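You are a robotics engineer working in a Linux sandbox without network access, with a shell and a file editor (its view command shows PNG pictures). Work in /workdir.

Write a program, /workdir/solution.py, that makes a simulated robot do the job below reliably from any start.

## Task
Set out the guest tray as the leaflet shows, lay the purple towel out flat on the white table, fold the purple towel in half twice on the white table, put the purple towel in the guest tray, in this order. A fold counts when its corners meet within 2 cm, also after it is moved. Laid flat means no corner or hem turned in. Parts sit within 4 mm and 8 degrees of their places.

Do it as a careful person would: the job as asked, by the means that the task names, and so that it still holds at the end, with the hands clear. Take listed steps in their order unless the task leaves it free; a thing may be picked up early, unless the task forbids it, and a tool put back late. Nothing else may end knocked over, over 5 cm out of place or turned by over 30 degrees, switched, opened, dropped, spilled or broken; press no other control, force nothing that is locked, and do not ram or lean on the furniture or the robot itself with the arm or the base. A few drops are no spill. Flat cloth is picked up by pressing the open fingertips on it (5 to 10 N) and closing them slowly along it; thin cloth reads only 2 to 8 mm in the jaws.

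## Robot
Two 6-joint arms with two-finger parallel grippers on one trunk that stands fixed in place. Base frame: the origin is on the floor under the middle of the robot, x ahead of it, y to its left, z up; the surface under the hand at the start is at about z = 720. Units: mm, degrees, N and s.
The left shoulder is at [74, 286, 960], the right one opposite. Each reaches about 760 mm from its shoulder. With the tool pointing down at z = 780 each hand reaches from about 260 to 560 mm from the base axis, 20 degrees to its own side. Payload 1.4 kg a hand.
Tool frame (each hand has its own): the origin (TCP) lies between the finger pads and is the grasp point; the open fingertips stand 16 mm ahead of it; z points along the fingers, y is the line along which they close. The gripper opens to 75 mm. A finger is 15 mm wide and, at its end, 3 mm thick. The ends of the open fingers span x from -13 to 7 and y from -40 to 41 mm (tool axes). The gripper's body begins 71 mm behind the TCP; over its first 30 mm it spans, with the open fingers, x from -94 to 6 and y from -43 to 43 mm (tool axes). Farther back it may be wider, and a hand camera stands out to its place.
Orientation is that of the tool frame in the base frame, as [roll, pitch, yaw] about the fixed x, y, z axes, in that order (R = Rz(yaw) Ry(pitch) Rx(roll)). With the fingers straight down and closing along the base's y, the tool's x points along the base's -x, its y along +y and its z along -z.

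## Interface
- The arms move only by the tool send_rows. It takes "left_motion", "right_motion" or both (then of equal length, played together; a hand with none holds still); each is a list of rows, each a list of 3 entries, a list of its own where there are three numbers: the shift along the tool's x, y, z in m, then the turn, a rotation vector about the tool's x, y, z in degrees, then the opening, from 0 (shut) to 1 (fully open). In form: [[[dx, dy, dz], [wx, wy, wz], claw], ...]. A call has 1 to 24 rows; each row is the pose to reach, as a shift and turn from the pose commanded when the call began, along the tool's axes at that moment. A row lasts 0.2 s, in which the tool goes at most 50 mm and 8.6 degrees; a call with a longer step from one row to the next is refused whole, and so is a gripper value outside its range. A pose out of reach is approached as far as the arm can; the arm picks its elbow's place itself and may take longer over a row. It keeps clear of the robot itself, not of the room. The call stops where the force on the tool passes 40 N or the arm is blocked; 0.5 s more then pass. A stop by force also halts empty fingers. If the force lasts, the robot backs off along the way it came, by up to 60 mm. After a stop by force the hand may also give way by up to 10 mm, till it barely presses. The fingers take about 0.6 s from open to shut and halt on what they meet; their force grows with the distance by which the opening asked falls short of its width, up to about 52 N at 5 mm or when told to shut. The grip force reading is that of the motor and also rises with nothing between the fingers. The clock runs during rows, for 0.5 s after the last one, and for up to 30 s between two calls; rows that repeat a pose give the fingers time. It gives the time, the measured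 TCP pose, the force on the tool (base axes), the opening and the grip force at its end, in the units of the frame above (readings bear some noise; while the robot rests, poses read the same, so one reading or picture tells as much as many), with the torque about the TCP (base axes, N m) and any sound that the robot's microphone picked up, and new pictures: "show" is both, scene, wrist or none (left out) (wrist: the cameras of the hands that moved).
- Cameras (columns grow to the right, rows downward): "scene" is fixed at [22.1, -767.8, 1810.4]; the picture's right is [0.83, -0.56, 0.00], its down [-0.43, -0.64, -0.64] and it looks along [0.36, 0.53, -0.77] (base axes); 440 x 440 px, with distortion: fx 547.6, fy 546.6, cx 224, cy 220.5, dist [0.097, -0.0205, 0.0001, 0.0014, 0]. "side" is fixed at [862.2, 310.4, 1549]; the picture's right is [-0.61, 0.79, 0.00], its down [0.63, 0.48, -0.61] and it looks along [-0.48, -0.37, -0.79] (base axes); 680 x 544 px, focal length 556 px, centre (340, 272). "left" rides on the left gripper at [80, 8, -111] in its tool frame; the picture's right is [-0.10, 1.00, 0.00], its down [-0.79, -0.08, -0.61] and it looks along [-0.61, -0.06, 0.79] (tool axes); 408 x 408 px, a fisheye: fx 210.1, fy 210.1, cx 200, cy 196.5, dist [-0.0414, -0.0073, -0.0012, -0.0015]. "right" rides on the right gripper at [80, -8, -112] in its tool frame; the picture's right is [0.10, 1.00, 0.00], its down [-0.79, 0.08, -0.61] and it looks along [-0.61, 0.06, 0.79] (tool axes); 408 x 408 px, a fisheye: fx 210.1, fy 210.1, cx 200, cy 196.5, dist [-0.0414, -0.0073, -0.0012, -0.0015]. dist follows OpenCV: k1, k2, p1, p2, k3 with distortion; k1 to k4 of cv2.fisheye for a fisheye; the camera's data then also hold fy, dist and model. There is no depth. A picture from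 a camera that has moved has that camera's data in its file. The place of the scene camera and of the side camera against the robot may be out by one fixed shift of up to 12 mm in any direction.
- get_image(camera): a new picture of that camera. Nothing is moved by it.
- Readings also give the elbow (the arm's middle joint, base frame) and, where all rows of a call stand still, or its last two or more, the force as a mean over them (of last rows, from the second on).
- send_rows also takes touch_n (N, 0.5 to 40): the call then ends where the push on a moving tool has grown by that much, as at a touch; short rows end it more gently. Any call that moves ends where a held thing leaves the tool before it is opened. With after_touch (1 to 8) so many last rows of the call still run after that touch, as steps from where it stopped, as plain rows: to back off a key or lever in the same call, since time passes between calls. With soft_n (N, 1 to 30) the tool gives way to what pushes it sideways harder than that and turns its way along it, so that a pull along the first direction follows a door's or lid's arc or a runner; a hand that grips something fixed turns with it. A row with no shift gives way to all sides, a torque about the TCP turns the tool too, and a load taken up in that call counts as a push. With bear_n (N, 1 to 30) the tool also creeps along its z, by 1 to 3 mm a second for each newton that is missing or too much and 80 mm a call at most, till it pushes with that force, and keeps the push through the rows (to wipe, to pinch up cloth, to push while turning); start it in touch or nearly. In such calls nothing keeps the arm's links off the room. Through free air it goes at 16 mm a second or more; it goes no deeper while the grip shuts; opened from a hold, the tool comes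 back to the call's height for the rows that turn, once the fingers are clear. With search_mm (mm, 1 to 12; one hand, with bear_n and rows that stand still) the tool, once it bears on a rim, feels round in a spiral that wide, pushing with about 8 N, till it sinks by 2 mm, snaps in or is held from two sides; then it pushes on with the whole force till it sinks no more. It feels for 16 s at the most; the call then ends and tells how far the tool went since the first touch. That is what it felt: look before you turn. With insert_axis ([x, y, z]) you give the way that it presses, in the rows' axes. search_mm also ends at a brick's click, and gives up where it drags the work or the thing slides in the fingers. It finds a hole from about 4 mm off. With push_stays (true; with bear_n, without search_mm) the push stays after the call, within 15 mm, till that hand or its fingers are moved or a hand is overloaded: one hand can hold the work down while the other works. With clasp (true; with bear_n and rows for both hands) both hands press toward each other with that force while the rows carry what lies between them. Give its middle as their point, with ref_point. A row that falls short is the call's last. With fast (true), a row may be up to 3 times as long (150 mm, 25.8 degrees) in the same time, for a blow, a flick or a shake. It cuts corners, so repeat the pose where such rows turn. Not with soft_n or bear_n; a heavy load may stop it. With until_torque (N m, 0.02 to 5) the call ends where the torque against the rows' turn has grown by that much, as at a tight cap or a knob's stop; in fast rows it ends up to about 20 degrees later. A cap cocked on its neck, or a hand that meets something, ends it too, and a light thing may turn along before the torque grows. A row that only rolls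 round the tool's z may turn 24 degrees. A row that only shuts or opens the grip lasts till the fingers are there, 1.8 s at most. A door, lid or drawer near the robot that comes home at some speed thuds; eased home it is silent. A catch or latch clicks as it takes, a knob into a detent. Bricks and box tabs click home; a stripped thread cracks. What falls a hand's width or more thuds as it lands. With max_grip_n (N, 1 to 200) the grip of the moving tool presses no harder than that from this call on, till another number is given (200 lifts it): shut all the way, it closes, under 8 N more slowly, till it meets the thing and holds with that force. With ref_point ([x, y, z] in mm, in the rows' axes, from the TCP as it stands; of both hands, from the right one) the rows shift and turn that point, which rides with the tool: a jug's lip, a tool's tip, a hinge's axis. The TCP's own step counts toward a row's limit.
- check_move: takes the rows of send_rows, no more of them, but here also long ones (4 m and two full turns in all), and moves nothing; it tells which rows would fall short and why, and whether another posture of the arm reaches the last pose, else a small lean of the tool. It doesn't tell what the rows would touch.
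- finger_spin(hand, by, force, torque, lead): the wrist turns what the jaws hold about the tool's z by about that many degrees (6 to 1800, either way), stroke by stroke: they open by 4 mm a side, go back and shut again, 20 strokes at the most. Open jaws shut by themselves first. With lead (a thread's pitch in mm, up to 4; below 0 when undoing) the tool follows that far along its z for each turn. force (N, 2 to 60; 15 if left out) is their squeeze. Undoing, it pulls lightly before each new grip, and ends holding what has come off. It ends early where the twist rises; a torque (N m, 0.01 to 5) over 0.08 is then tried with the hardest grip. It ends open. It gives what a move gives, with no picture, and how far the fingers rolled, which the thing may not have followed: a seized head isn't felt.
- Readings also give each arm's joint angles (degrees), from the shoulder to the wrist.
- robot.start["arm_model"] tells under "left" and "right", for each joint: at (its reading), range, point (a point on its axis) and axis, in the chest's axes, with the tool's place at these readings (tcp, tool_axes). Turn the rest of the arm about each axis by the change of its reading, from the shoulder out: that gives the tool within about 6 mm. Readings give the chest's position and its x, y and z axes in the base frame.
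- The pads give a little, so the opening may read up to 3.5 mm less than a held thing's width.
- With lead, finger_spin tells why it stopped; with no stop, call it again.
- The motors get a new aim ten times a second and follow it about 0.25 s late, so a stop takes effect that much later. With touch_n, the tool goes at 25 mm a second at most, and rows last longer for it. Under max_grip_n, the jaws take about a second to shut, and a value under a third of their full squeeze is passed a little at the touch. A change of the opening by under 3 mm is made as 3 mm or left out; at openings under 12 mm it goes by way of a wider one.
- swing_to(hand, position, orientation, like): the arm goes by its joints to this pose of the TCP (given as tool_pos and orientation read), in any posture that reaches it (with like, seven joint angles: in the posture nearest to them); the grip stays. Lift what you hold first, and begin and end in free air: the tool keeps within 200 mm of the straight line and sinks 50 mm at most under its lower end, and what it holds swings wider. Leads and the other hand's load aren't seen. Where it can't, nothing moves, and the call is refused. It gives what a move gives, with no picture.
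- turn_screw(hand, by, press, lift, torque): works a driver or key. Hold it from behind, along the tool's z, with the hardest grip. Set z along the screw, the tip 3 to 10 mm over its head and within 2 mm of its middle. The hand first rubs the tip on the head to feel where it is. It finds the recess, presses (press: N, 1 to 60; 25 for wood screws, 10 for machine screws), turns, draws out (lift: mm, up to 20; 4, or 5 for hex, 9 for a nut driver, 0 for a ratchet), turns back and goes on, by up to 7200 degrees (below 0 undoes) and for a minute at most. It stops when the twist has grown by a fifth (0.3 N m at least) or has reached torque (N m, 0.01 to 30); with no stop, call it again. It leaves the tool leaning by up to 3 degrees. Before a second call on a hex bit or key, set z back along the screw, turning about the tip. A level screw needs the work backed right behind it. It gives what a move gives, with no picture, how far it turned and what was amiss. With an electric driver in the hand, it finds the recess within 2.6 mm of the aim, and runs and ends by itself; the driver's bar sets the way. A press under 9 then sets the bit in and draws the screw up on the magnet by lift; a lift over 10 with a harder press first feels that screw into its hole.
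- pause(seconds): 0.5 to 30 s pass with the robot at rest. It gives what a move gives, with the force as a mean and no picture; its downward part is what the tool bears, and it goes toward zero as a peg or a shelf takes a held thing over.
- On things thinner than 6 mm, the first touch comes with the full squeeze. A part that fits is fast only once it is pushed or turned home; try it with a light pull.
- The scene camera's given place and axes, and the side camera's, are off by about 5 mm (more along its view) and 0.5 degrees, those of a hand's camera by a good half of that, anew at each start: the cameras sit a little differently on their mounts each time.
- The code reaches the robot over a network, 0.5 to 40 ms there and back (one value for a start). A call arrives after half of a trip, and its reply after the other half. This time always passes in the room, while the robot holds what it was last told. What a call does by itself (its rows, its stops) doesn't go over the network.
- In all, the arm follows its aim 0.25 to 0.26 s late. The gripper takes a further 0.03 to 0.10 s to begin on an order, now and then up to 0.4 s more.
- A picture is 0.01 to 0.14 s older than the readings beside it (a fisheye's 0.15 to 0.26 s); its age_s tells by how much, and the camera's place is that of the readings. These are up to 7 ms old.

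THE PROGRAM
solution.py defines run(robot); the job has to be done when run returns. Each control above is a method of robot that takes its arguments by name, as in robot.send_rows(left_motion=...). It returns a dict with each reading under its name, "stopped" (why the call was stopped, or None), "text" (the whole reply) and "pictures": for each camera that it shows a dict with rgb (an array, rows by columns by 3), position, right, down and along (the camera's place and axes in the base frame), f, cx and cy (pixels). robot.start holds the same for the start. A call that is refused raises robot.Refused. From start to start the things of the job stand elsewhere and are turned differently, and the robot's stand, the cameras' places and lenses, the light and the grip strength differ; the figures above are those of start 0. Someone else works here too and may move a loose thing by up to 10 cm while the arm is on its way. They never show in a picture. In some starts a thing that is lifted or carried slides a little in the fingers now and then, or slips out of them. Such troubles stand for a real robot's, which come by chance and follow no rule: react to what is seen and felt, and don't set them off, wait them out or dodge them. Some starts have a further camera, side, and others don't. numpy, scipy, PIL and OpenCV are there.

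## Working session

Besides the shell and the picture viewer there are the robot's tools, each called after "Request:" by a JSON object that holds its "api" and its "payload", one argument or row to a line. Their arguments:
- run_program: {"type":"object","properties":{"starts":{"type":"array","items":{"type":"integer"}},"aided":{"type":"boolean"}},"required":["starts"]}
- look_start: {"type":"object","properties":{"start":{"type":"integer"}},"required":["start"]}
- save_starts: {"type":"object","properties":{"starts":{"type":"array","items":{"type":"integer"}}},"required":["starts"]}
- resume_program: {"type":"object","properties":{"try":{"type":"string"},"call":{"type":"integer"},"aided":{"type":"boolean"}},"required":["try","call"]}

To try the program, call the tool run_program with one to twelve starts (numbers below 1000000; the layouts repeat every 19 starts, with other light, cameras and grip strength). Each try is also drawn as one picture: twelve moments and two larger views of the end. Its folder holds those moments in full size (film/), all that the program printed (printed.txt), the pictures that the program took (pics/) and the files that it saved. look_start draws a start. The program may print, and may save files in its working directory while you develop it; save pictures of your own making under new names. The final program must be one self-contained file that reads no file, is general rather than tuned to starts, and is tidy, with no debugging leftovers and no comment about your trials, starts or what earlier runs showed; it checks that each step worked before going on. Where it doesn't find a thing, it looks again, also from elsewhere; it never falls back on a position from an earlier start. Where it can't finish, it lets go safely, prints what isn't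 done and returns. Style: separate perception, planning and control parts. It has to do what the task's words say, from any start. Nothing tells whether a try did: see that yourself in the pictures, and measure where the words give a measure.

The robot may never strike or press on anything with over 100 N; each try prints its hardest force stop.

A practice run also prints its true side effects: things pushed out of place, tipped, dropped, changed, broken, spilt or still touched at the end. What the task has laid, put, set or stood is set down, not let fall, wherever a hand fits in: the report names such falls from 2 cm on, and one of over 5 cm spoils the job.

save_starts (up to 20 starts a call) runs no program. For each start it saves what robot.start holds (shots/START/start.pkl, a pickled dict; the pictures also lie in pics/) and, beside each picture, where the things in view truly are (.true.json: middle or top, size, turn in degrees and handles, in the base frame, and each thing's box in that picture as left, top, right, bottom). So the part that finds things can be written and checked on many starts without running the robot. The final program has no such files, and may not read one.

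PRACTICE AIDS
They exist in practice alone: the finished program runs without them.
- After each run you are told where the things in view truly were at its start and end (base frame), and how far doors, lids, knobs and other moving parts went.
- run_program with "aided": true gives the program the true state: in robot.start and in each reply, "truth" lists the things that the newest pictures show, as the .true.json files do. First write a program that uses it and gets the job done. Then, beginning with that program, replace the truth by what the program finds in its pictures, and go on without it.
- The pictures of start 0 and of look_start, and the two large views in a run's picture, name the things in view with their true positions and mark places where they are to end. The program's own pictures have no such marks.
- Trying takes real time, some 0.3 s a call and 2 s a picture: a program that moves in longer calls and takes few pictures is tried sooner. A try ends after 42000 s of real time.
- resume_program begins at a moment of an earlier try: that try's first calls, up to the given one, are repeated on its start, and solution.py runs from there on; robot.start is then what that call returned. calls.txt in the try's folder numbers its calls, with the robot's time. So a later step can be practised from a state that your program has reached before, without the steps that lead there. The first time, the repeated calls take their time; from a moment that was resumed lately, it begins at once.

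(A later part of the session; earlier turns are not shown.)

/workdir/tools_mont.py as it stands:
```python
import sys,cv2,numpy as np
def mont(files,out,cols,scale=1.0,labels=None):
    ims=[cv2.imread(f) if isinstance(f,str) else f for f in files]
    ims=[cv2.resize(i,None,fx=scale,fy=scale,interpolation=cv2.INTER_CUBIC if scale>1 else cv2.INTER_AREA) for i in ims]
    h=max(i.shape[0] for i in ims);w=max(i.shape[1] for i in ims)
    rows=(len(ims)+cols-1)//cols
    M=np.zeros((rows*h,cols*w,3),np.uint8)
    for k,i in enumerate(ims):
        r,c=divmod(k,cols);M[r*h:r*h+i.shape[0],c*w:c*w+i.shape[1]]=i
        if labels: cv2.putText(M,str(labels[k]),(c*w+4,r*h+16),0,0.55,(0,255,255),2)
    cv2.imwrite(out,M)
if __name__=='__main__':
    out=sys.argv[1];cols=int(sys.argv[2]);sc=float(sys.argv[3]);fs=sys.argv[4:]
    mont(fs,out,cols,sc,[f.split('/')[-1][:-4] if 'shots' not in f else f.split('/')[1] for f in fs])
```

Request:
{"api": "run_program", "payload": {
  "starts": [0],
  "aided": true
}}

```text
start 0: the program ran to its end; ended at 19 s after 13 calls; force stops 0; side effects: none; picture: runs/002_start0/film.png
truly, at the start (base frame, mm): small shampoo bottle middle [465.0, -385.0, 770.0], turned -83.0 degrees; small conditioner bottle middle [530.0, -315.0, 770.0], turned -84.0 degrees; small body wash bottle middle [530.0, -385.0, 770.0], turned -97.0 degrees; small lotion bottle middle [465.0, -315.0, 770.0], turned -97.0 degrees; china soap dish middle [375.0, -323.0, 736.0], turned -88.0 degrees; guest soap middle [290.0, -395.0, 739.0], turned -92.0 degrees; cotton pad jar middle [387.0, -403.0, 756.0], turned -90.0 degrees; wooden jar lid middle [278.0, -320.0, 737.0], turned -88.0 degrees; purple towel middle [584.0, 277.0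, 733.0], its own corners [[713.0, 147.0, 727.0], [669.0, 414.0, 723.0], [427.0, 391.0, 725.0], [495.0, 143.0, 723.0]], 53% lying open; white table top [615.0, -260.0, 720.0], turned -90.0 degrees; guest tray top [405.0, -55.0, 734.0], turned -90.0 degrees; green work board middle [395.0, -190.0, 724.0], turned -90.0 degrees; bamboo guest tray middle [405.0, -112.0, 741.0], turned -90.0 degrees; guest tray leaflet middle [755.0, -262.0, 853.0], turned -97.0 degrees
truly, at the end (base frame, mm): small shampoo bottle middle [465.0, -385.0, 770.0], turned -83.0 degrees; small conditioner bottle middle [530.0, -315.0, 770.0], turned -84.0 degrees; small body wash bottle middle [530.0, -385.0, 770.0], turned -97.0 degrees; small lotion bottle middle [465.0, -315.0, 770.0], turned -97.0 degrees; china soap dish middle [375.0, -323.0, 736.0], turned -88.0 degrees; guest soap middle [290.0, -395.0, 739.0], turned -92.0 degrees; cotton pad jar middle [387.0, -403.0, 756.0], turned -90.0 degrees; wooden jar lid middle [278.0, -320.0, 737.0], turned -88.0 degrees; purple towel middle [584.0, 277.0, 733.0], its own corners [[713.0, 147.0, 727.0], [669.0, 414.0, 723.0], [427.0, 391.0, 725.0], [495.0, 143.0, 723.0]], 53% lying open; white table top [615.0, -260.0, 720.0], turned -90.0 degrees; guest tray top [405.0, -55.0, 734.0], turned -90.0 degrees; green work board middle [395.0, -190.0, 724.0], turned -90.0 degrees; bamboo guest tray middle [405.0, -112.0, 741.0], turned -90.0 degrees; guest tray leaflet middle [755.0, -262.0, 853.0], turned -97.0 degrees
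'bamboo guest tray', 'centre': [405.0, -112.0, 741.0], 'size': [306.0, 268.0, 26.0], 'yaw': -90.0, 'tilt': 0, 'foot_top_z': [728.0, 754.0]}, {'name': 'guest tray leaflet', 'centre': [755.0, -262.0, 853.0], 'size': [420.0, 193.0, 265.0], 'yaw': -97.0, 'tilt': 0, 'foot_top_z': [720.0, 985.0]}], 'pictures': {}}
{'stopped': None, 'text': 'taken', 'taken': '', 'truth': [{'name': 'small shampoo bottle', 'centre': [465.0, -385.0, 770.0], 'size': [31.0, 31.0, 85.0], 'yaw': -83.0, 'tilt': 0, 'foot_top_z': [728.0, 813.0]}, {'name': 'small conditioner bottle', 'centre': [530.0, -315.0, 770.0], 'size': [31.0, 31.0, 85.0], 'yaw': -84.0, 'tilt': 0, 'foot_top_z': [728.0, 813.0]}, {'name': 'small body wash bottle', 'centre': [530.0, -385.0, 770.0], 'size': [31.0, 31.0, 85.0], 'yaw': -97.0, 'tilt': 0, 'foot_top_z': [728.0, 813.0]}, {'name': 'small lotion bottle', 'centre': [465.0, -315.0, 770.0], 'size': [31.0, 31.0, 85.0], 'yaw': -97.0, 'tilt': 0, 'foot_top_z': [728.0, 813.0]}, {'name': 'china soap dish', 'centre': [375.0, -323.0, 736.0], 'size': [55.0, 79.0, 16.0], 'yaw': -88.0, 'tilt': 0, 'foot_top_z': [728.0, 744.0]}, {'name': 'guest soap', 'centre': [290.0, -395.0, 739.0], 'size': [38.0, 62.0, 23.0], 'yaw': -92.0, 'tilt': 0, 'foot_top_z': [728.0, 751.0]}, {'name': 'cotton pad jar', 'centre': [387.0, -403.0, 756.0], 'size': [48.0, 48.0, 56.0], 'yaw': -90.0, 'tilt': 0, 'foot_top_z': [728.0, 784.0]}, {'name': 'wooden jar lid', 'centre': [278.0, -320.0, 737.0], 'size': [49.0, 49.0, 18.0], 'yaw': -88.0, 'tilt': 0, 'foot_top_z': [728.0, 746.0]}, {'name': 'purple towel', 'centre': [584.0, 277.0, 733.0], 'corners': [[427.0, 391.0, 725.0], [495.0, 143.0, 723.0], [713.0, 147.0, 727.0], [669.0, 414.0, 723.0]], 'top_z': 763.0, 'own_corners': [[713.0, 147.0, 727.0], [669.0, 414.0, 723.0], [427.0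, 391.0, 725.0], [495.0, 143.0, 723.0]], 'lies_open': 0.53}, {'name': 'white table', 'top': [615.0, -260.0, 720.0], 'size': [1480.0, 820.0], 'yaw': -90.0}, {'name': 'guest tray', 'top': [405.0, -55.0, 734.0], 'size': [180.0, 256.0], 'yaw': -90.0}, {'name': 'green work board', 'centre': [395.0, -190.0, 724.0], 'size': [480.0, 330.0, 8.0], 'yaw': -90.0, 'tilt': 0, 'foot_top_z': [720.0, 728.0]}, {'name': 'bamboo guest tray', 'centre': [405.0, -112.0, 741.0], 'size': [306.0, 268.0, 26.0], 'yaw': -90.0, 'tilt': 0, 'foot_top_z': [728.0, 754.0]}, {'name': 'guest tray leaflet', 'centre': [755.0, -262.0, 853.0], 'size': [420.0, 193.0, 265.0], 'yaw': -97.0, 'tilt': 0, 'foot_top_z': [720.0, 985.0]}]}
```

```bash
cd /workdir; ls runs/002_start0 runs/002_start0/*/; cut -c1-420 runs/002_start0/printed.txt | grep -v "^\[{'name\|^{'stopped': None, 'text': 'taken"; cat runs/002_start0/calls.txt | cut -c1-150
```

```text
runs/002_start0:
calls.txt
film
film.png
log.pkl
pics
printed.txt
solution.py

runs/002_start0/film/:
00_0s.png
01_0s.png
02_6s.png
03_6s.png
04_6s.png
05_11s.png
06_11s.png
07_18s.png
08_18s.png
09_18s.png
10_19s.png
11_19s.png

runs/002_start0/pics/:
000_left.json
000_left.png
000_right.json
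000_right.png
000_scene.json
000_scene.png
000_side.json
000_side.png
001_left.json
001_left.png
003_right.json
003_right.png
005_right.json
005_right.png
006_right.json
006_right.png
009_right.json
009_right.png
010_right.json
010_right.png
011_right.json
011_right.png
012_right.json
012_right.png
014_right.json
014_right.png
016_right.json
016_right.png
/workdir/runs/002_start0 ['.link', 'solution.py', 'printed.txt', 'pics'] True ['Refused', 'start']
 left t 2.2 aim [300. 250. 950.] err [ 2.8 -0.9  0.5] rot [ 0.5 -0.2  0.1] F [0.9, -0.3, -0.2] w 75.1 stop None q [10.4, 4.5, 0.0, 106.7, 68.7, 90.5, 10.5]
clock: 2.2
left_tool_pos: [302.8, 249.1, 950.5]
left_orientation: [179.5, 0.2, -179.9]
left_force: [0.9, -0.3, -0.2]
left_wrist_torque: [0.02, -0.01, 0.03]
left_gripper_width: 75.1
left_grasp_force: 0.1
left_joint angles: [10.4, 4.5, 0.0, 106.7, 68.7, 90.5, 10.5]
left_elbow: [100.0, 293.0, 1222.8]
right_tool_pos: [362.6, -308.3, 945.9]
right_orientation: [179.6, 0.2, -179.3]
right_force: [0.3, -0.3, 0.6]
right_wrist_torque: [0.01, 0.01, 0.01]
right_gripper_width: 75.1
right_grasp_force: 0.0
right_joint angles: [-1.5, 16.6, 0.0, 93.3, 70.0, 89.6, -2.2]
right_elbow: [154.9, -302.1, 1213.2]
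left joints allow a turn about the tool's z of: [130.0, -110.0]
chest position: [0.3, -0.0, 960.0]
chest axes: [[1.0, 0.0, 0.0], [0.0, 1.0, 0.0], [0.0, 0.0, 1.0]]
dict_keys(['stopped', 'text', 'clock', 'left_tool_pos', 'left_orientation', 'left_force', 'left_wrist_torque', 'left_gripper_width', 'left_grasp_force', 'left_joint angles', 'left_elbow', 'right_tool_pos', 'right_orientation', 'right_force', 'right_wrist_torque', 'right_gripper_width', 'right_grasp_force', 'right_joint angles', 'right_elbow', "left joints allow a turn about the tool's z of", 'chest position', 'chest 
 right t 3.9 aim [ 450. -250. 1050.] err [-0.3 -2.4 -2.3] rot [-0.2  0.8  0.2] F [-0.2, -0.4, 0.7] w 75.1 stop None q [8.5, 1.5, 0.0, 93.5, 46.1, 95.4, 6.4]
 right t 6.0 aim [ 640. -250. 1060.] err [-6.2  4.   0.8] rot [ 0.4 -0.1  0. ] F [-3.7, 0.1, -1.8] w 75.1 stop None q [6.9, 23.5, 0.0, 80.2, 11.4, 96.1, 3.3]
 right t 7.3 aim [ 670. -330. 1030.] err [ 1.5 -1.1  2.1] rot [ 0.1 -0.  -0.5] F [-2.2, -0.6, -0.4] w 75.1 stop None q [-3.6, 32.4, 0.0, 73.5, 9.2, 87.2, -1.2]
 right t 9.1 aim [ 670. -160. 1030.] err [ 3.8 -3.2  4.6] rot [-0.4 -1.1  0.4] F [-3.0, 0.1, -0.7] w 75.1 stop None q [15.9, 37.1, 0.0, 66.2, 11.4, 104.3, 6.0]
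 right t 11.4 aim [ 450. -250. 1000.] err [ 3.4  5.  -0.5] rot [-0.  -0.1 -0.3] F [0.6, 0.8, 0.9] w 75.1 stop None q [8.3, 19.1, 0.0, 77.7, 63.4, 92.9, 8.1]
 right t 12.9 aim [ 480. -200.  860.] err [-8.3 -6.5  1.7] rot [-0.3  0.6  0.2] F [-0.3, -0.4, 0.0] w 75.1 stop None q [12.5, 37.9, 0.0, 80.2, 52.8, 92.3, 12.0]
 right t 14.1 aim [ 400. -200.  830.] err [ 1.8  1.1 -5.4] rot [-0.2  0.3  0.2] F [-0.6, -0.1, -1.3] w 75.1 stop None q [14.7, 35.6, 0.0, 94.1, 50.7, 90.1, 14.6]
 right t 15.6 aim [ 480. -120.  900.] err [-3.8 -1.4 -1.3] rot [0.4 0.8 0.1] F [-1.9, -0.5, -0.5] w 75.1 stop None q [23.7, 34.1, 0.0, 78.3, 49.8, 97.2, 22.6]
 right t 17.9 aim [ 420. -350.  880.] err [7.7 3.7 2.5] rot [-0.1 -1.5 -0.5] F [-0.1, -0.7, 0.5] w 75.1 stop None q [-7.0, 23.5, 0.0, 97.7, 47.4, 88.9, -6.3]
 right t 19.4 aim [ 330. -350.  830.] err [-2.3  3.1  0.9] rot [0.6 0.7 0.1] F [0.3, -0.2, 0.0] w 75.1 stop None q [-8.8, 19.4, 0.0, 117.6, 43.7, 89.5, -8.9]
{'stopped': None, 'text': "right hand would fall short: row 2 (row 2: the arm can't take that pose from this posture; short by 287.0 mm and 0.0 degrees; no clear posture reaches the last pose from here)", 'right hand would fall short': "row 2 (row 2: the arm can't take that pose from this posture; short by 287.0 mm and 0.0 degrees; no clear posture reaches the last pose from here)", 'truth': [{'name': 'small shampoo 
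1 2.2 s send_rows
2 3.9 s send_rows
3 6.0 s send_rows
4 7.3 s send_rows
5 9.1 s send_rows
6 11.4 s send_rows
7 12.9 s send_rows
8 14.1 s send_rows
9 15.6 s send_rows
10 17.9 s send_rows
11 19.4 s send_rows
12 19.4 s check_move
13 19.4 s get_image
```

```bash
cd /workdir; python3 - <<'E'
import cv2,numpy as np
from tools_mont import mont
ims=[cv2.rotate(cv2.imread(f'runs/002_start0/pics/{n}_right.png'),cv2.ROTATE_180)[150:408,20:388] for n in('003','005','006')]
mont(ims,'tmp/a.png',2,2.5)
mont([f'runs/002_start0/pics/{n}_right.png' for n in('009','010','011','012')],'tmp/b.png',2,2)
E
```

```text
(no output)
```

View /workdir/tmp/a.png

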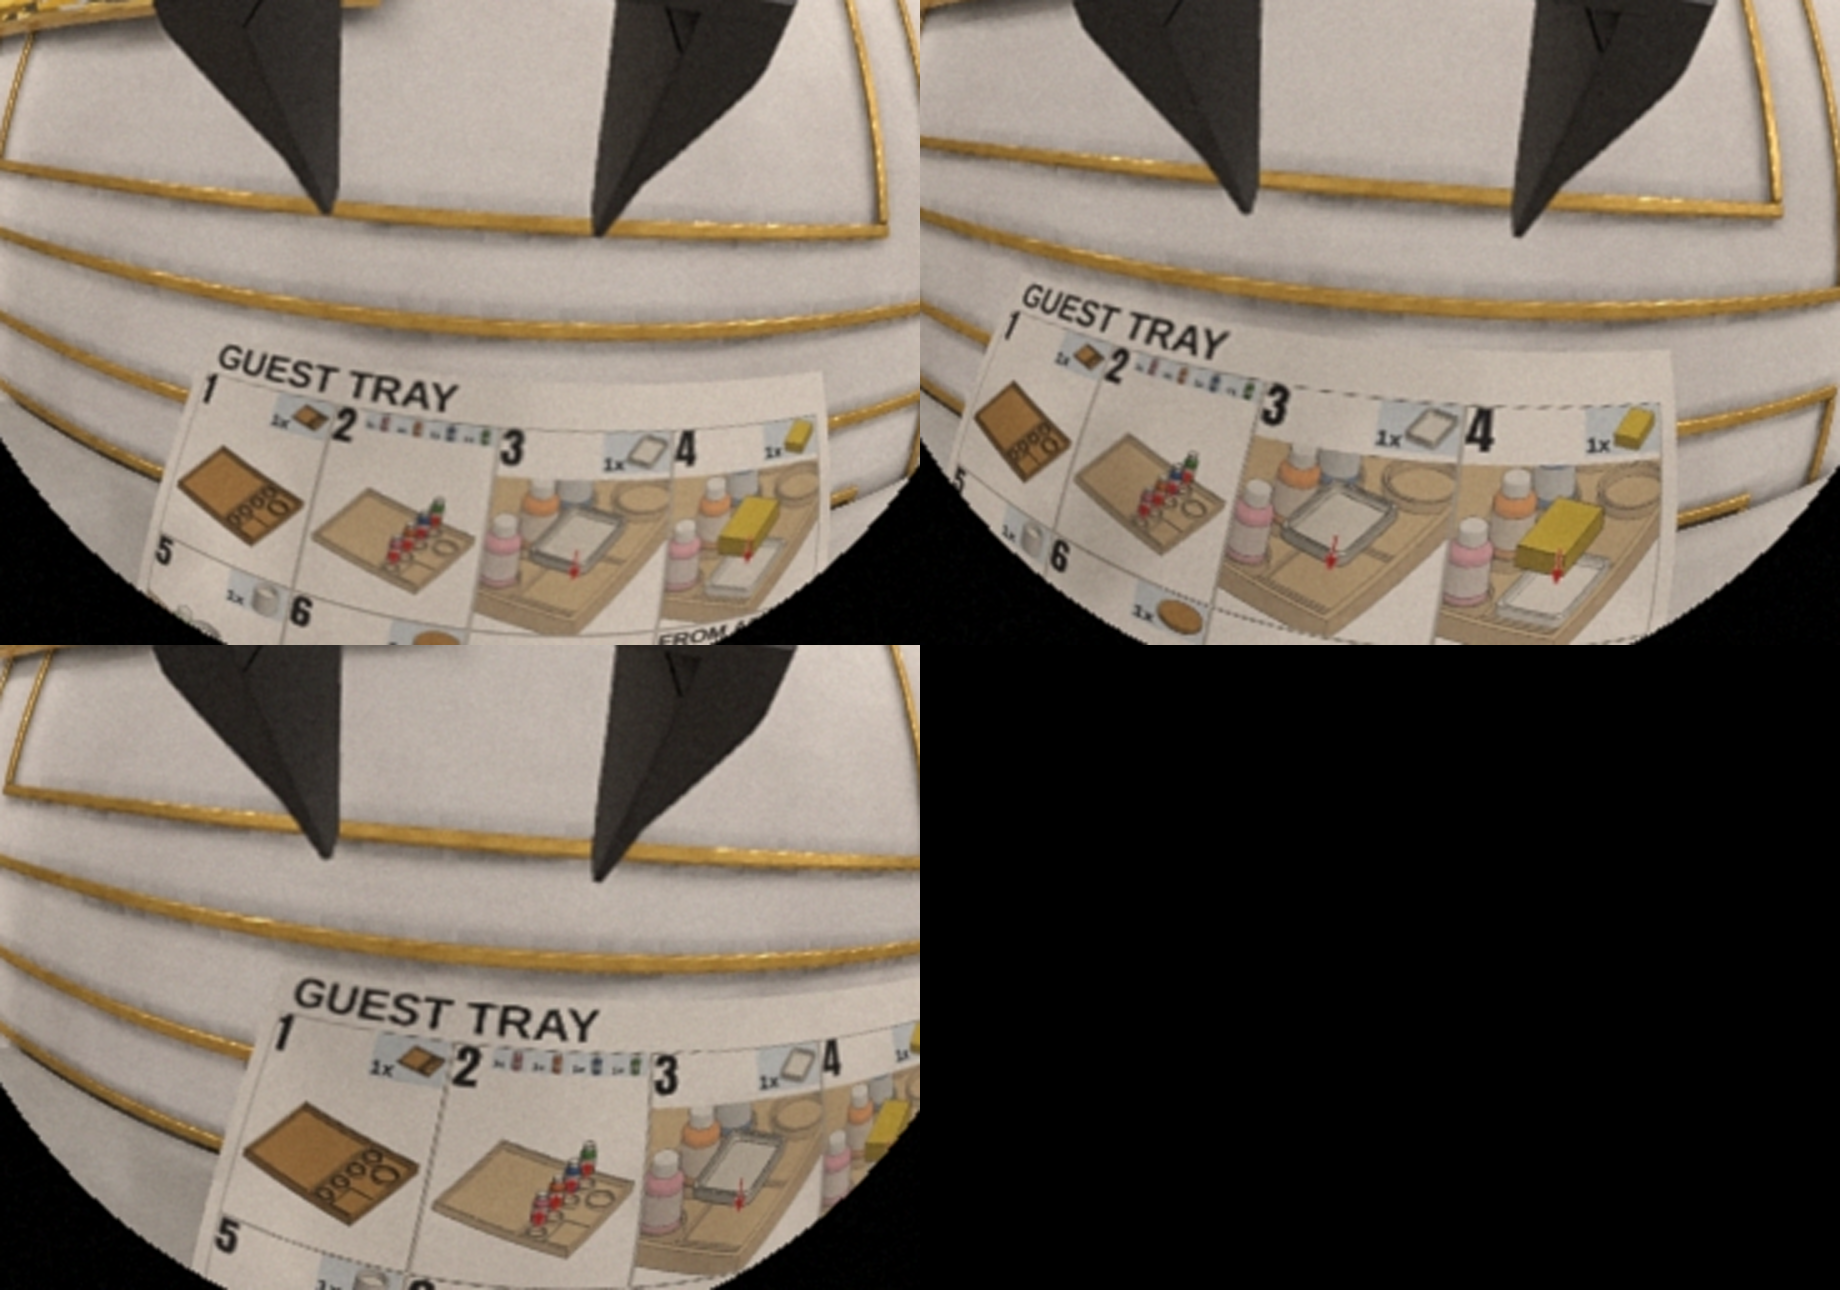

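View /workdir/tmp/b.png

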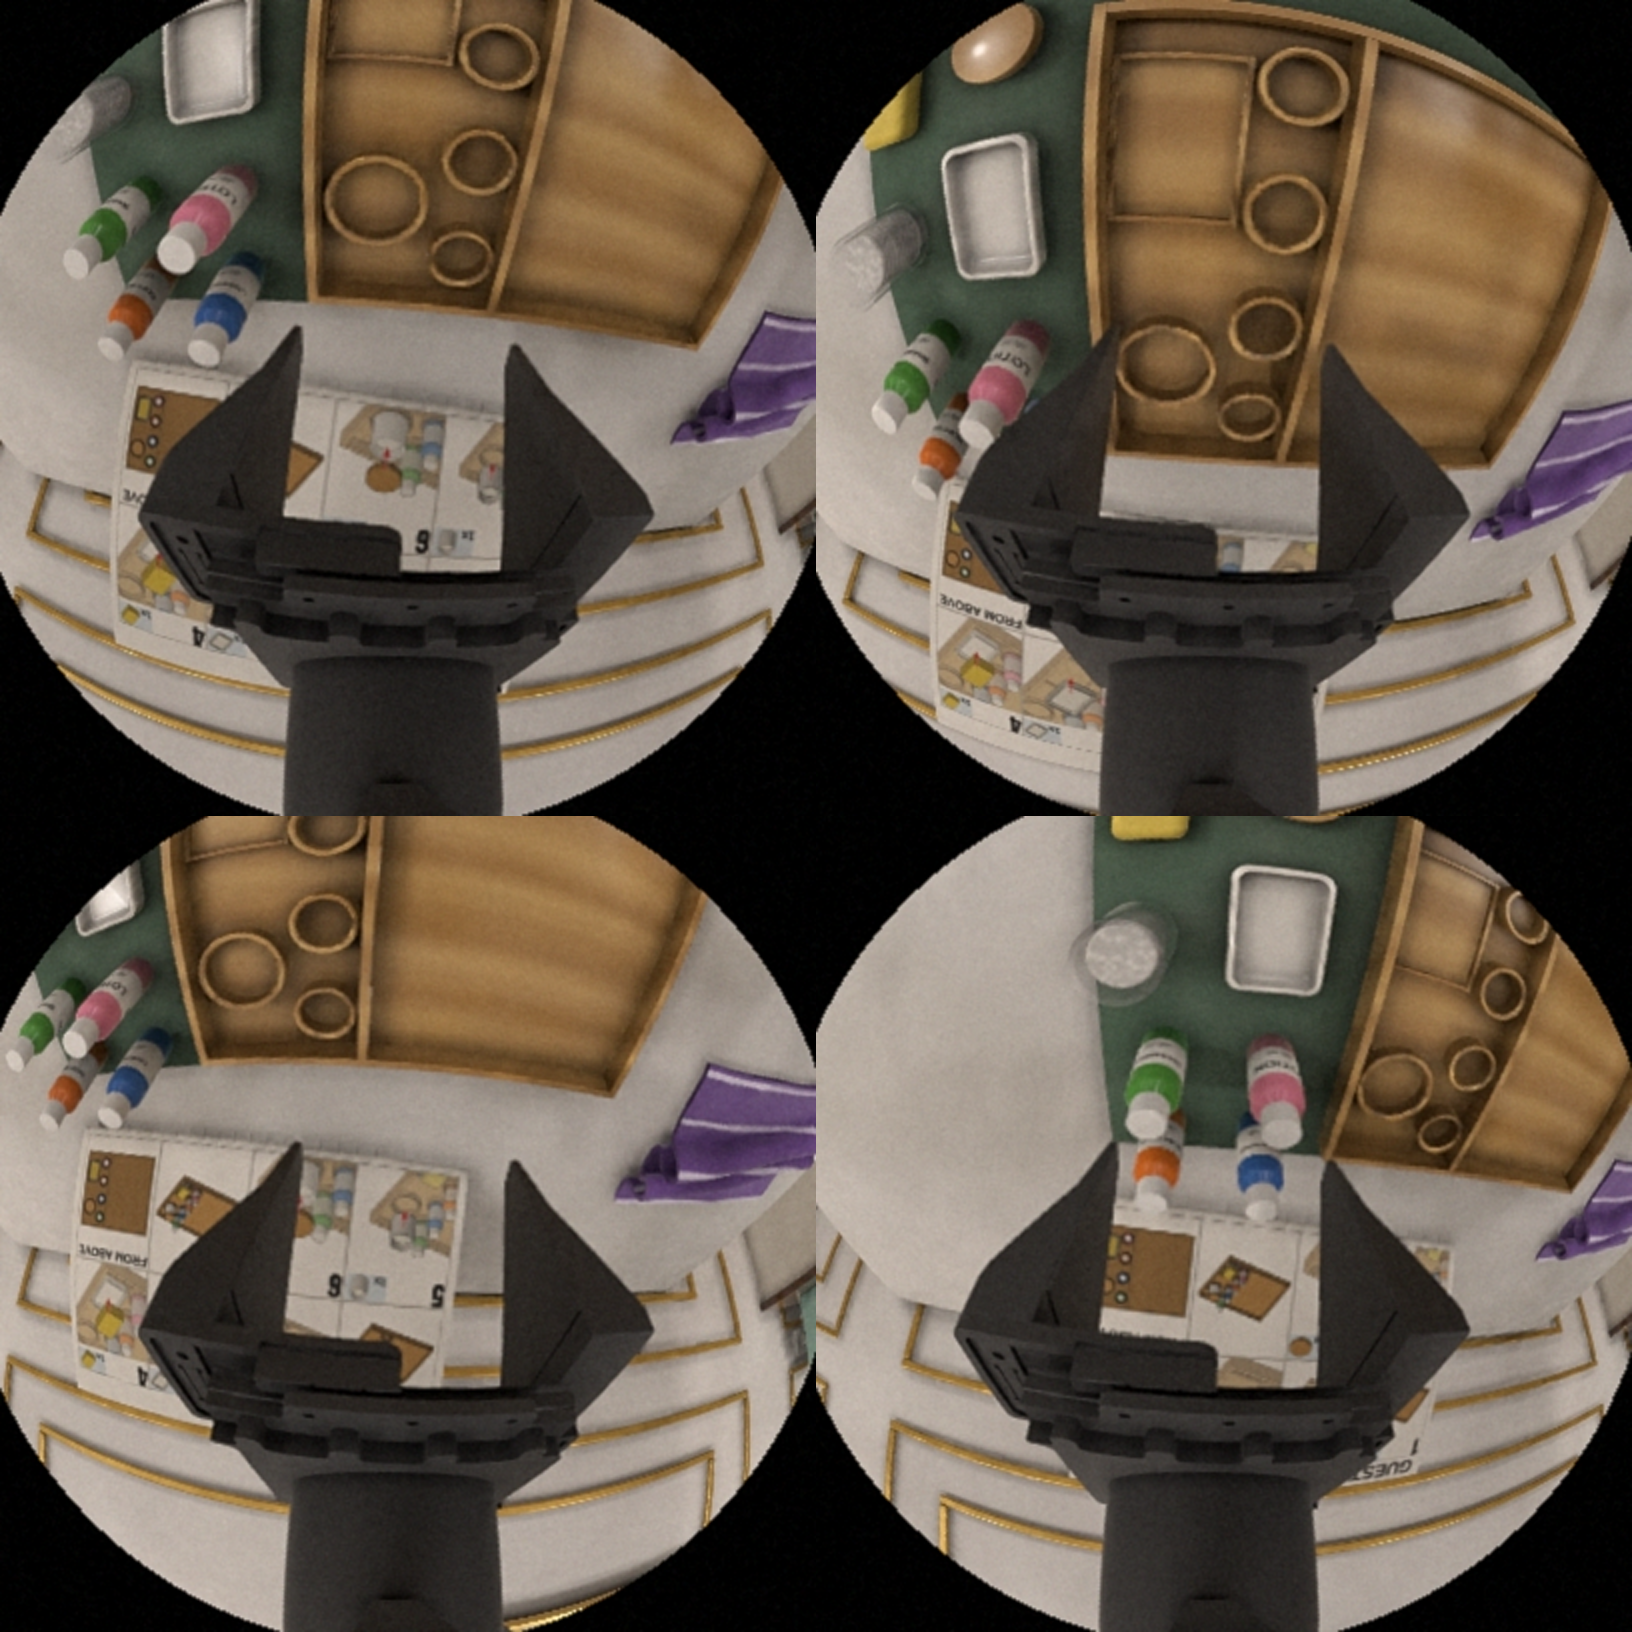

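```bash
cd /workdir; cat > t2.py <<'E'
import json,glob,cv2,numpy as np
from tools_mont import mont
def crop(i,c,box,s=4):
    im=cv2.imread(f'shots/{i}/pics/000_{c}.png');l,t,r,b=box
    return cv2.resize(im[t:b,l:r],None,fx=s,fy=s,interpolation=cv2.INTER_CUBIC)
ims=[crop(10,'side',(400,110,680,440),2.6),crop(4,'side',(420,130,680,430),2.6),crop(8,'side',(410,120,680,420),2.6),crop(13,'side',(410,230,610,540),2.6),crop(15,'side',(370,190,580,420),3.4),crop(7,'side',(150,80,360,300),3.4)]
mont(ims,'tmp/a.png',3,0.9,[10,4,8,13,15,7])
E
python3 t2.py
```

```text
(no output)
```

View /workdir/tmp/a.png

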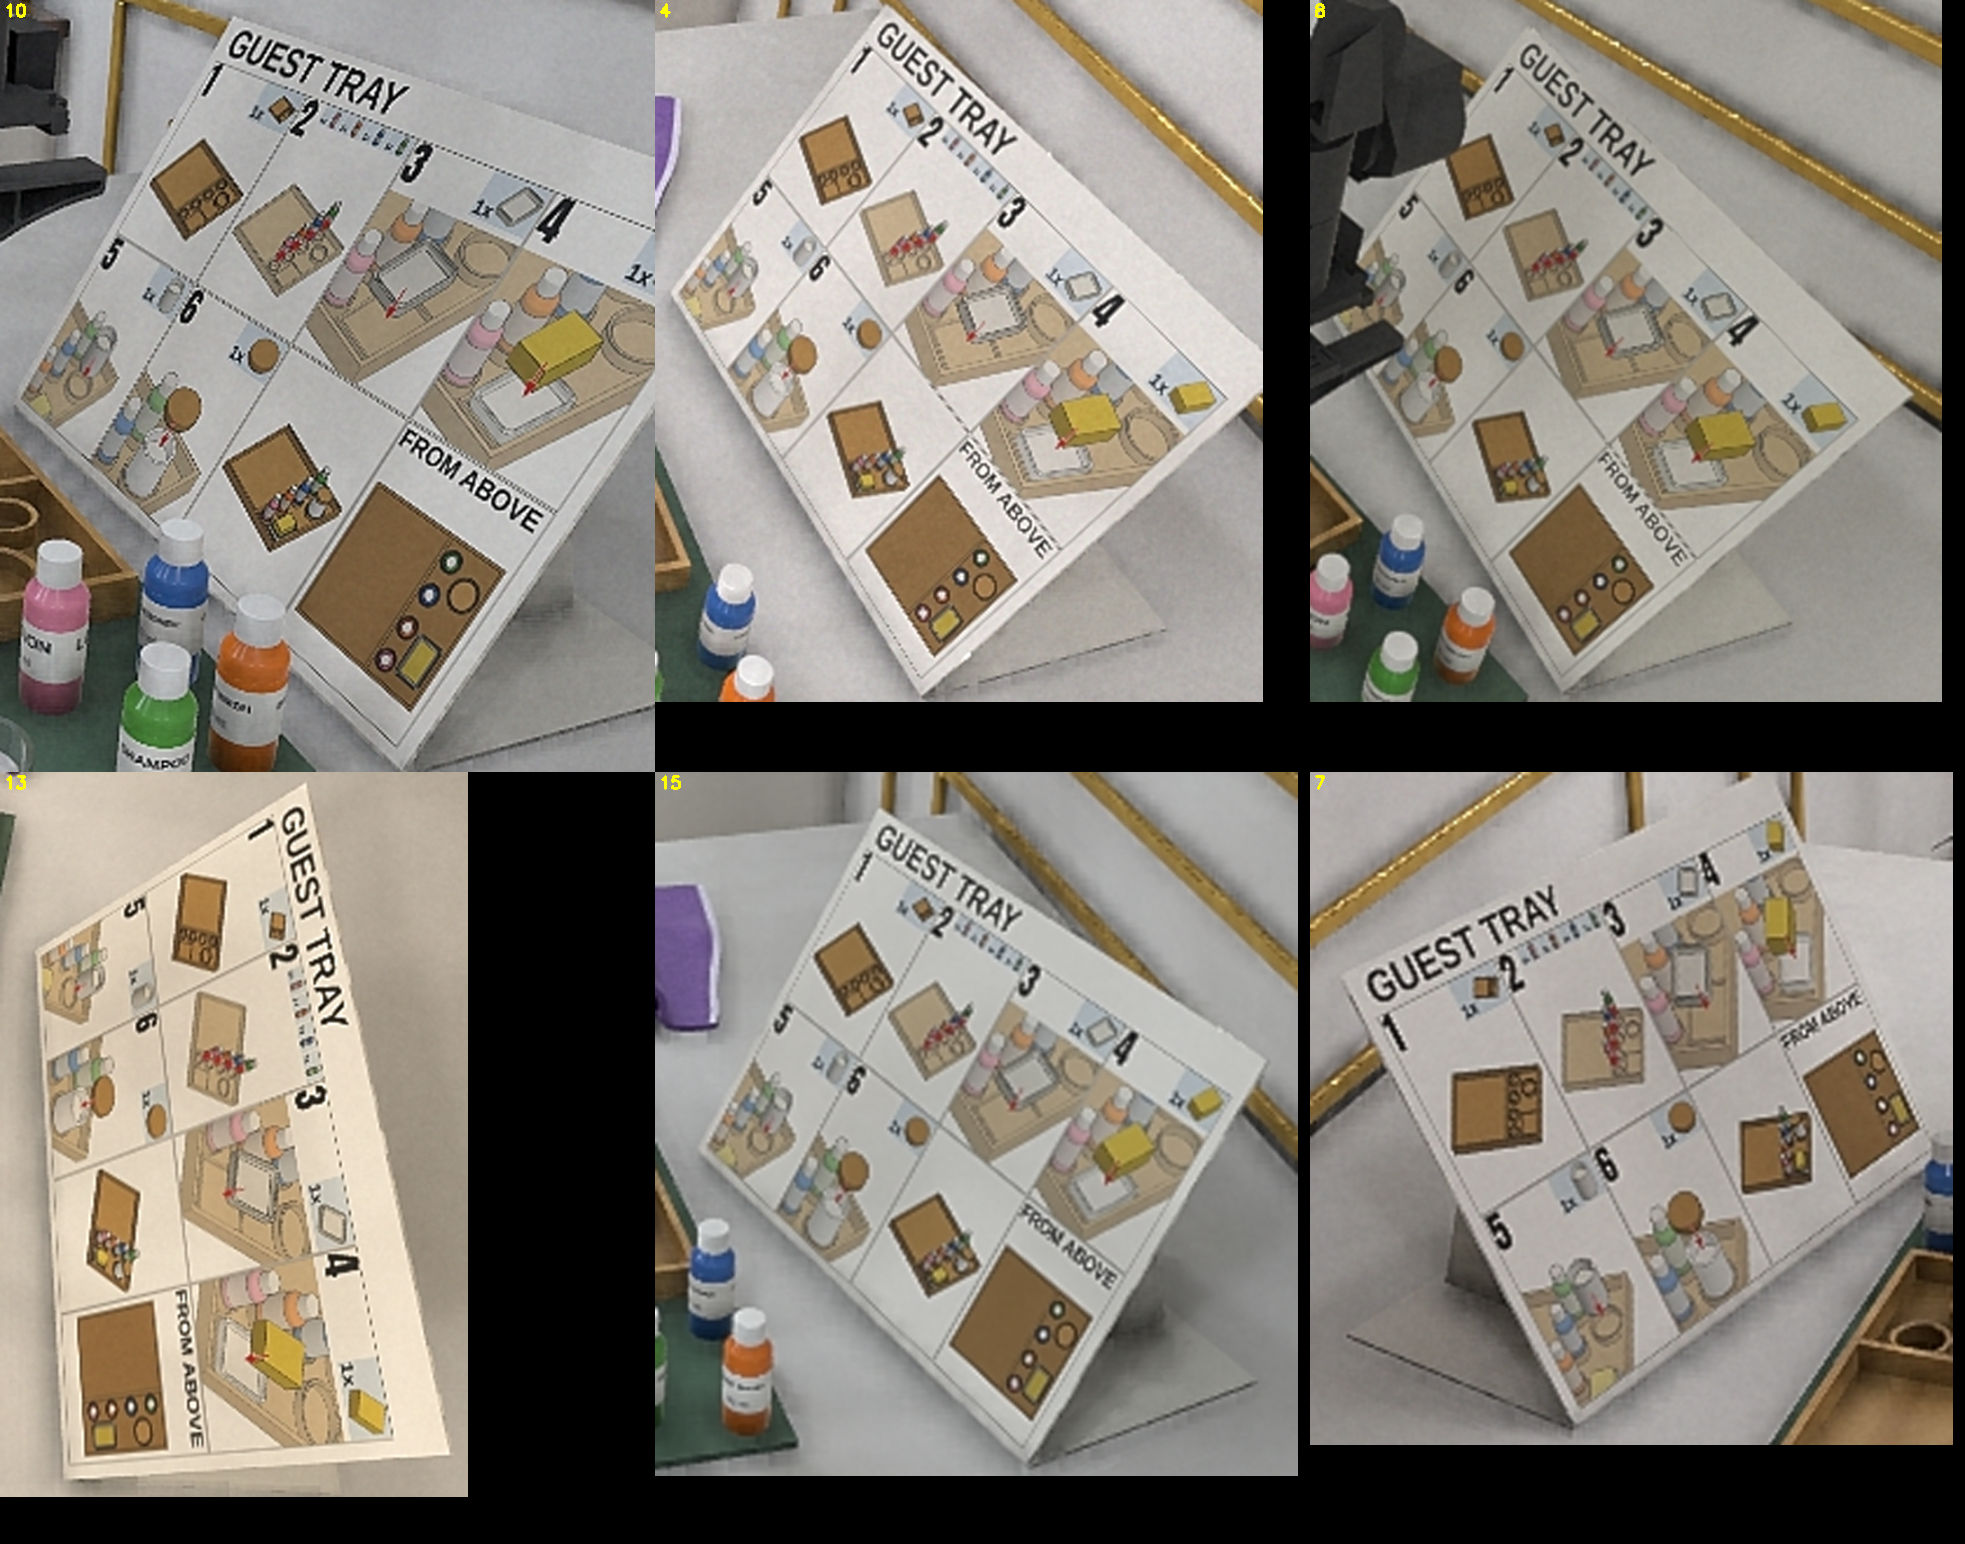

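```bash
cd /workdir
cat > exp/base1.py <<'E'
import numpy as np, cv2, pickle, time
from scipy.spatial.transform import Rotation as Rot
np.set_printoptions(precision=1,suppress=True,linewidth=200)
A=lambda *v: np.array(v,float)
def rpy(o): return Rot.from_euler('xyz',o,degrees=True).as_matrix()
def rv(v): return Rot.from_rotvec(v,degrees=True).as_matrix()
def lg(R): return Rot.from_matrix(R).as_rotvec(degrees=True)
DOWN=np.diag([-1.,1,-1])
def ori(yaw=0,tilt=0,roll=0): return rv([0,0,yaw])@rv([roll,0,0])@rv([0,-tilt,0])@DOWN
def unit(v): v=np.array(v,float);return v/np.linalg.norm(v)
class Bot:
    def __init__(s,robot):
        s.r=robot;s.last=robot.start;s.log=[];s.truth={};s.quiet=False
        s.grip={h:s.last[h+'_gripper_width']/75 if s.last[h+'_gripper_width']<74 else 1.0 for h in('left','right')}
        for h in s.grip:
            if s.last[h+'_gripper_width']<15 and s.last[h+'_grasp_force']>5: s.grip[h]=0.
        s.cmd={h:s.pose(h) for h in s.grip}
        s.keep(robot.start,'start')
    def pose(s,h): return np.array(s.last[h+'_tool_pos']),rpy(s.last[h+'_orientation'])
    def keep(s,res,tag=''):
        if 'clock' in res: s.last=res
        for t in res.get('truth',[]): s.truth[t['name']]=t
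        s.log.append((tag,dict(s.last,pictures=res.get('pictures',{}),truth=dict(s.truth))));return res
    def say(s,tag,h):
        res=s.last;p1,R1=s.pose(h);p,R=s.cmd[h]
        if not s.quiet: print(tag,h[0],'t',res['clock'],'at',p1,'lag',p1-p,lg(R1@R.T),'F',res[h+'_force'],'w',res[h+'_gripper_width'],res[h+'_grasp_force'],res['stopped'] or '', [k+':'+str(v) for k,v in res.items() if 'short' in k or 'sound' in k])
    def play(s,poses,tag='',**kw):
        """poses: {hand:[(p,R,grip)]}"""
        n=len(next(iter(poses.values())));k=0
        while k<n:
            m=min(n,k+24);args={}
            for h,L in poses.items():
                p0,R0=s.cmd[h]
                args[h+'_motion']=[[list(R0.T@(p-p0)/1000),list(lg(R0.T@R)),float(g)] for p,R,g in L[k:m]]
            k2=dict(kw)
            if m<n: k2.pop('show',None)
            res=s.keep(s.r.send_rows(**args,**k2),tag)
            for h,L in poses.items():
                s.cmd[h]=L[m-1][:2];s.grip[h]=L[m-1][2]
                if res['stopped'] or 'bear_n' in kw or np.linalg.norm(s.pose(h)[0]-s.cmd[h][0])>25: s.cmd[h]=s.pose(h)
            k=m
            if res['stopped']: break
        for h in poses: s.say(tag,h)
        return res
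    def line(s,a,b,g0,g1,step=30,astep=7,n=None):
        (p0,R0),(p,R)=a,b;p=np.array(p,float);w=lg(R0.T@R)
        n=n or int(max(1,np.ceil(np.linalg.norm(p-p0)/step),np.ceil(np.linalg.norm(w)/astep)))
        return [(p0+(p-p0)*k/n,R0@rv(w*k/n),g0+(g1-g0)*k/n) for k in range(1,n+1)]
    def go(s,h,p,R=None,step=30,astep=7,grip=None,hold=0,tag='',**kw):
        g=s.grip[h] if grip is None else grip
        L=s.line(s.cmd[h],(p,s.cmd[h][1] if R is None else R),g,g,step,astep)
        return s.play({h:L+[L[-1]]*hold},tag,**kw)
    def path(s,h,ways,step=30,astep=7,tag='',**kw):
        L=[];a=s.cmd[h];g=s.grip[h]
        for p,R in ways:
            L+=s.line(a,(p,R),g,g,step,astep);a=(np.array(p,float),R)
        return s.play({h:L},tag,**kw)
    def by(s,h,d,**kw): return s.go(h,s.cmd[h][0]+np.array(d,float),**kw)
    def jaw(s,h,g,n=3,tag='jaw',**kw): return s.play({h:s.line(s.cmd[h],s.cmd[h],s.grip[h],g,n=n)+[(*s.cmd[h],g)]*2},tag,**kw)
    def pic(s,cam,tag=''): return s.keep(s.r.get_image(camera=cam),tag)['pictures'][cam]
    def towel(s,tag=''):
        t=s.truth['purple towel'];C=np.array(t['own_corners'])
        print('TOWEL',tag,C.astype(int).tolist(),'sides',np.linalg.norm(C-np.roll(C,-1,0),axis=1).astype(int),'top',t['top_z'],'open',t['lies_open'],{k:v for k,v in t.items() if k not in('name','centre','corners','top_z','own_corners','lies_open')} or '');return C
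    def save(s): pickle.dump(s.log,open('log.pkl','wb'))
E
cat > exp/e2.py <<'E'
import sys;sys.path.insert(0,'/workdir/exp')
from base1 import *
def run(robot):
    b=Bot(robot);h='left'
    try:
        C=b.towel()
        m=(C[2]+C[3])/2;e=unit((C[2]-C[3])[:2]);u=A(e[1],-e[0]);yaw=np.degrees(np.arctan2(u[1],u[0]))
        b.go(h,[520,280,950],ori(0,20),show='wrist')
        g=m[:2]+u*25
        R=ori(yaw,10)
        b.go(h,[*g,775],R,grip=0.6,show='wrist')
        r=b.by(h,[0,0,-60],step=5,touch_n=4,tag='touch',show='wrist');print(r['text'])
        r=b.jaw(h,0,n=10,bear_n=7,show='both');print(r['text'])
        b.towel()
        b.by(h,[0,0,25],step=10,tag='lift',show='both');b.towel()
        for k in range(4):
            b.by(h,[*(-u*55),0],step=12,tag='drag');b.pic('side');b.towel()
        b.by(h,[0,0,-20],step=10);b.jaw(h,0.6);b.by(h,[0,0,60],step=15);b.pic('side');b.towel()
        b.go(h,[450,280,980],ori(0,15),grip=1,show='wrist');b.pic('side');b.towel()
    finally: b.save()
E
cp exp/e2.py solution.py
```

```text
(no output)
```

Request:
{"api": "run_program", "payload": {
  "starts": [0],
  "aided": true
}}

```text
start 0: the program ran to its end; ended at 27 s after 19 calls; force stops 0; side effects: none; picture: runs/003_start0/film.png
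truly, at the start (base frame, mm): small shampoo bottle middle [465.0, -385.0, 770.0], turned -83.0 degrees; small conditioner bottle middle [530.0, -315.0, 770.0], turned -84.0 degrees; small body wash bottle middle [530.0, -385.0, 770.0], turned -97.0 degrees; small lotion bottle middle [465.0, -315.0, 770.0], turned -97.0 degrees; china soap dish middle [375.0, -323.0, 736.0], turned -88.0 degrees; guest soap middle [290.0, -395.0, 739.0], turned -92.0 degrees; cotton pad jar middle [387.0, -403.0, 756.0], turned -90.0 degrees; wooden jar lid middle [278.0, -320.0, 737.0], turned -88.0 degrees; purple towel middle [584.0, 277.0, 733.0], its own corners [[713.0, 147.0, 727.0], [669.0, 414.0, 723.0], [427.0, 391.0, 725.0], [495.0, 143.0, 723.0]], 53% lying open; white table top [615.0, -260.0, 720.0], turned -90.0 degrees; guest tray top [405.0, -55.0, 734.0], turned -90.0 degrees; green work board middle [395.0, -190.0, 724.0], turned -90.0 degrees; bamboo guest tray middle [405.0, -112.0, 741.0], turned -90.0 degrees; guest tray leaflet middle [755.0, -262.0, 853.0], turned -97.0 degrees
truly, at the end (base frame, mm): small shampoo bottle middle [465.0, -385.0, 770.0], turned -83.0 degrees; small conditioner bottle middle [530.0, -315.0, 770.0], turned -84.0 degrees; small body wash bottle middle [530.0, -385.0, 770.0], turned -97.0 degrees; small lotion bottle middle [465.0, -315.0, 770.0], turned -97.0 degrees; china soap dish middle [375.0, -323.0, 736.0], turned -88.0 degrees; guest soap middle [290.0, -395.0, 739.0], turned -92.0 degrees; cotton pad jar middle [387.0, -403.0, 756.0], turned -90.0 degrees; wooden jar lid middle [278.0, -320.0, 737.0], turned -88.0 degrees; purple towel middle [482.0, 247.0, 723.0], its own corners [[710.0, 148.0, 727.0], [661.0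, 413.0, 723.0], [256.0, 337.0, 725.0], [310.0, 78.0, 723.0]], 99% lying open; white table top [615.0, -260.0, 720.0], turned -90.0 degrees; guest tray top [405.0, -55.0, 734.0], turned -90.0 degrees; green work board middle [395.0, -190.0, 724.0], turned -90.0 degrees; bamboo guest tray middle [405.0, -112.0, 741.0], turned -90.0 degrees; guest tray leaflet middle [755.0, -262.0, 853.0], turned -97.0 degrees
bow: [284.9, 289.0, 1127.0]
right_tool_pos: [362.7, -308.2, 945.9]
right_orientation: [179.6, 0.2, -179.3]
right_force: [-0.3, -0.2, -0.5]
right_mean force: [-0.14, -0.03, -0.11]
right_wrist_torque: [0.01, -0.02, -0.01]
right_gripper_width: 75.1
right_grasp_force: 0.0
right_joint angles: [-1.5, 16.6, 0.0, 93.3, 70.0, 89.6, -2.2]
right_elbow: [154.9, -302.1, 1213.2]
left joints allow a turn about the tool's z of: [140.0, -100.0]
chest position: [0.2, -0.1, 960.0]
chest axes: [[1.0, 0.0, 0.0002], [0.0, 1.0, 0.0001], [-0.0002, -0.0001, 1.0]]
TOWEL  [[713, 147, 727], [669, 414, 723], [422, 363, 726], [487, 155, 723]] sides [270 252 217 226] top 763.0 open 0.53 
lift l t 14.1 at [496.  274.2 739.4] lag [ -0.9   0.2 -23.1] [0.  0.2 0. ] F [1.4, 0.3, 0.6] w 3.8 52.2  []
TOWEL  [[713, 147, 727], [669, 414, 723], [422, 364, 726], [487, 155, 723]] sides [270 252 218 226] top 763.0 open 0.53 
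drag l t 15.6 at [440.2 261.6 741.1] lag [ -3.7   2.1 -21.4] [-0.2  1.3  0. ] F [2.2, 0.1, -0.3] w 3.8 52.5  []
TOWEL  [[713, 147, 727], [669, 414, 723], [396, 372, 725], [446, 142, 723]] sides [270 276 235 267] top 759.0 open 0.62 
drag l t 17.2 at [387.7 246.2 743.6] lag [ -3.1   1.3 -18.9] [-0.2  1.2  0.1] F [0.4, 0.6, -0.6] w 3.8 51.9  []
TOWEL  [[714, 147, 727], [669, 414, 723], [350, 358, 725], [395, 126, 723]] sides [270 323 236 319] top 746.0 open 0.75 
drag l t 18.7 at [334.  231.  742.8] lag [ -3.8   0.6 -19.7] [-0.2  1.4  0.1] F [1.8, -0.6, -0.1] w 3.8 51.6  []
TOWEL  [[714, 148, 727], [669, 414, 723], [297, 342, 725], [344, 109, 723]] sides [269 378 237 372] top 750.0 open 0.87 
drag l t 20.3 at [288.6 218.  745.5] lag [  3.9   2.2 -17. ] [-0.1  1.1  0.1] F [2.2, -0.7, -0.4] w 3.8 51.5  []
TOWEL  [[710, 148, 727], [661, 413, 723], [253, 331, 725], [298, 96, 723]] sides [269 416 239 415] top 746.0 open 0.97 
 l t 21.2 at [290.4 217.4 737.5] lag [ 5.7  1.6 -5. ] [-0.3  0.6  0.1] F [-2.3, 0.8, 14.3] w 3.8 51.7  []
jaw l t 23.4 at [295.8 206.9 738.7] lag [11.1 -8.9 -3.8] [-3.1 -0.3 -0.4] F [-2.0, -1.4, 17.3] w 44.4 0.0  []
 l t 24.7 at [284.7 218.5 784.7] lag [ -0.    2.7 -17.8] [-0.2  1.8  0.1] F [-0.1, -0.3, -1.0] w 44.7 0.1  []
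TOWEL  [[710, 148, 727], [661, 413, 723], [256, 337, 725], [310, 78, 723]] sides [269 412 264 406] top 733.0 open 0.99 
 l t 27.0 at [456.2 282.6 961.2] lag [  6.2   2.6 -18.8] [0.3 1.  0.3] F [-1.7, 0.0, -1.0] w 74.5 0.0  []
TOWEL  [[710, 148, 727], [661, 413, 723], [256, 337, 725], [310, 78, 723]] sides [269 412 264 406] top 733.0 open 0.99
```

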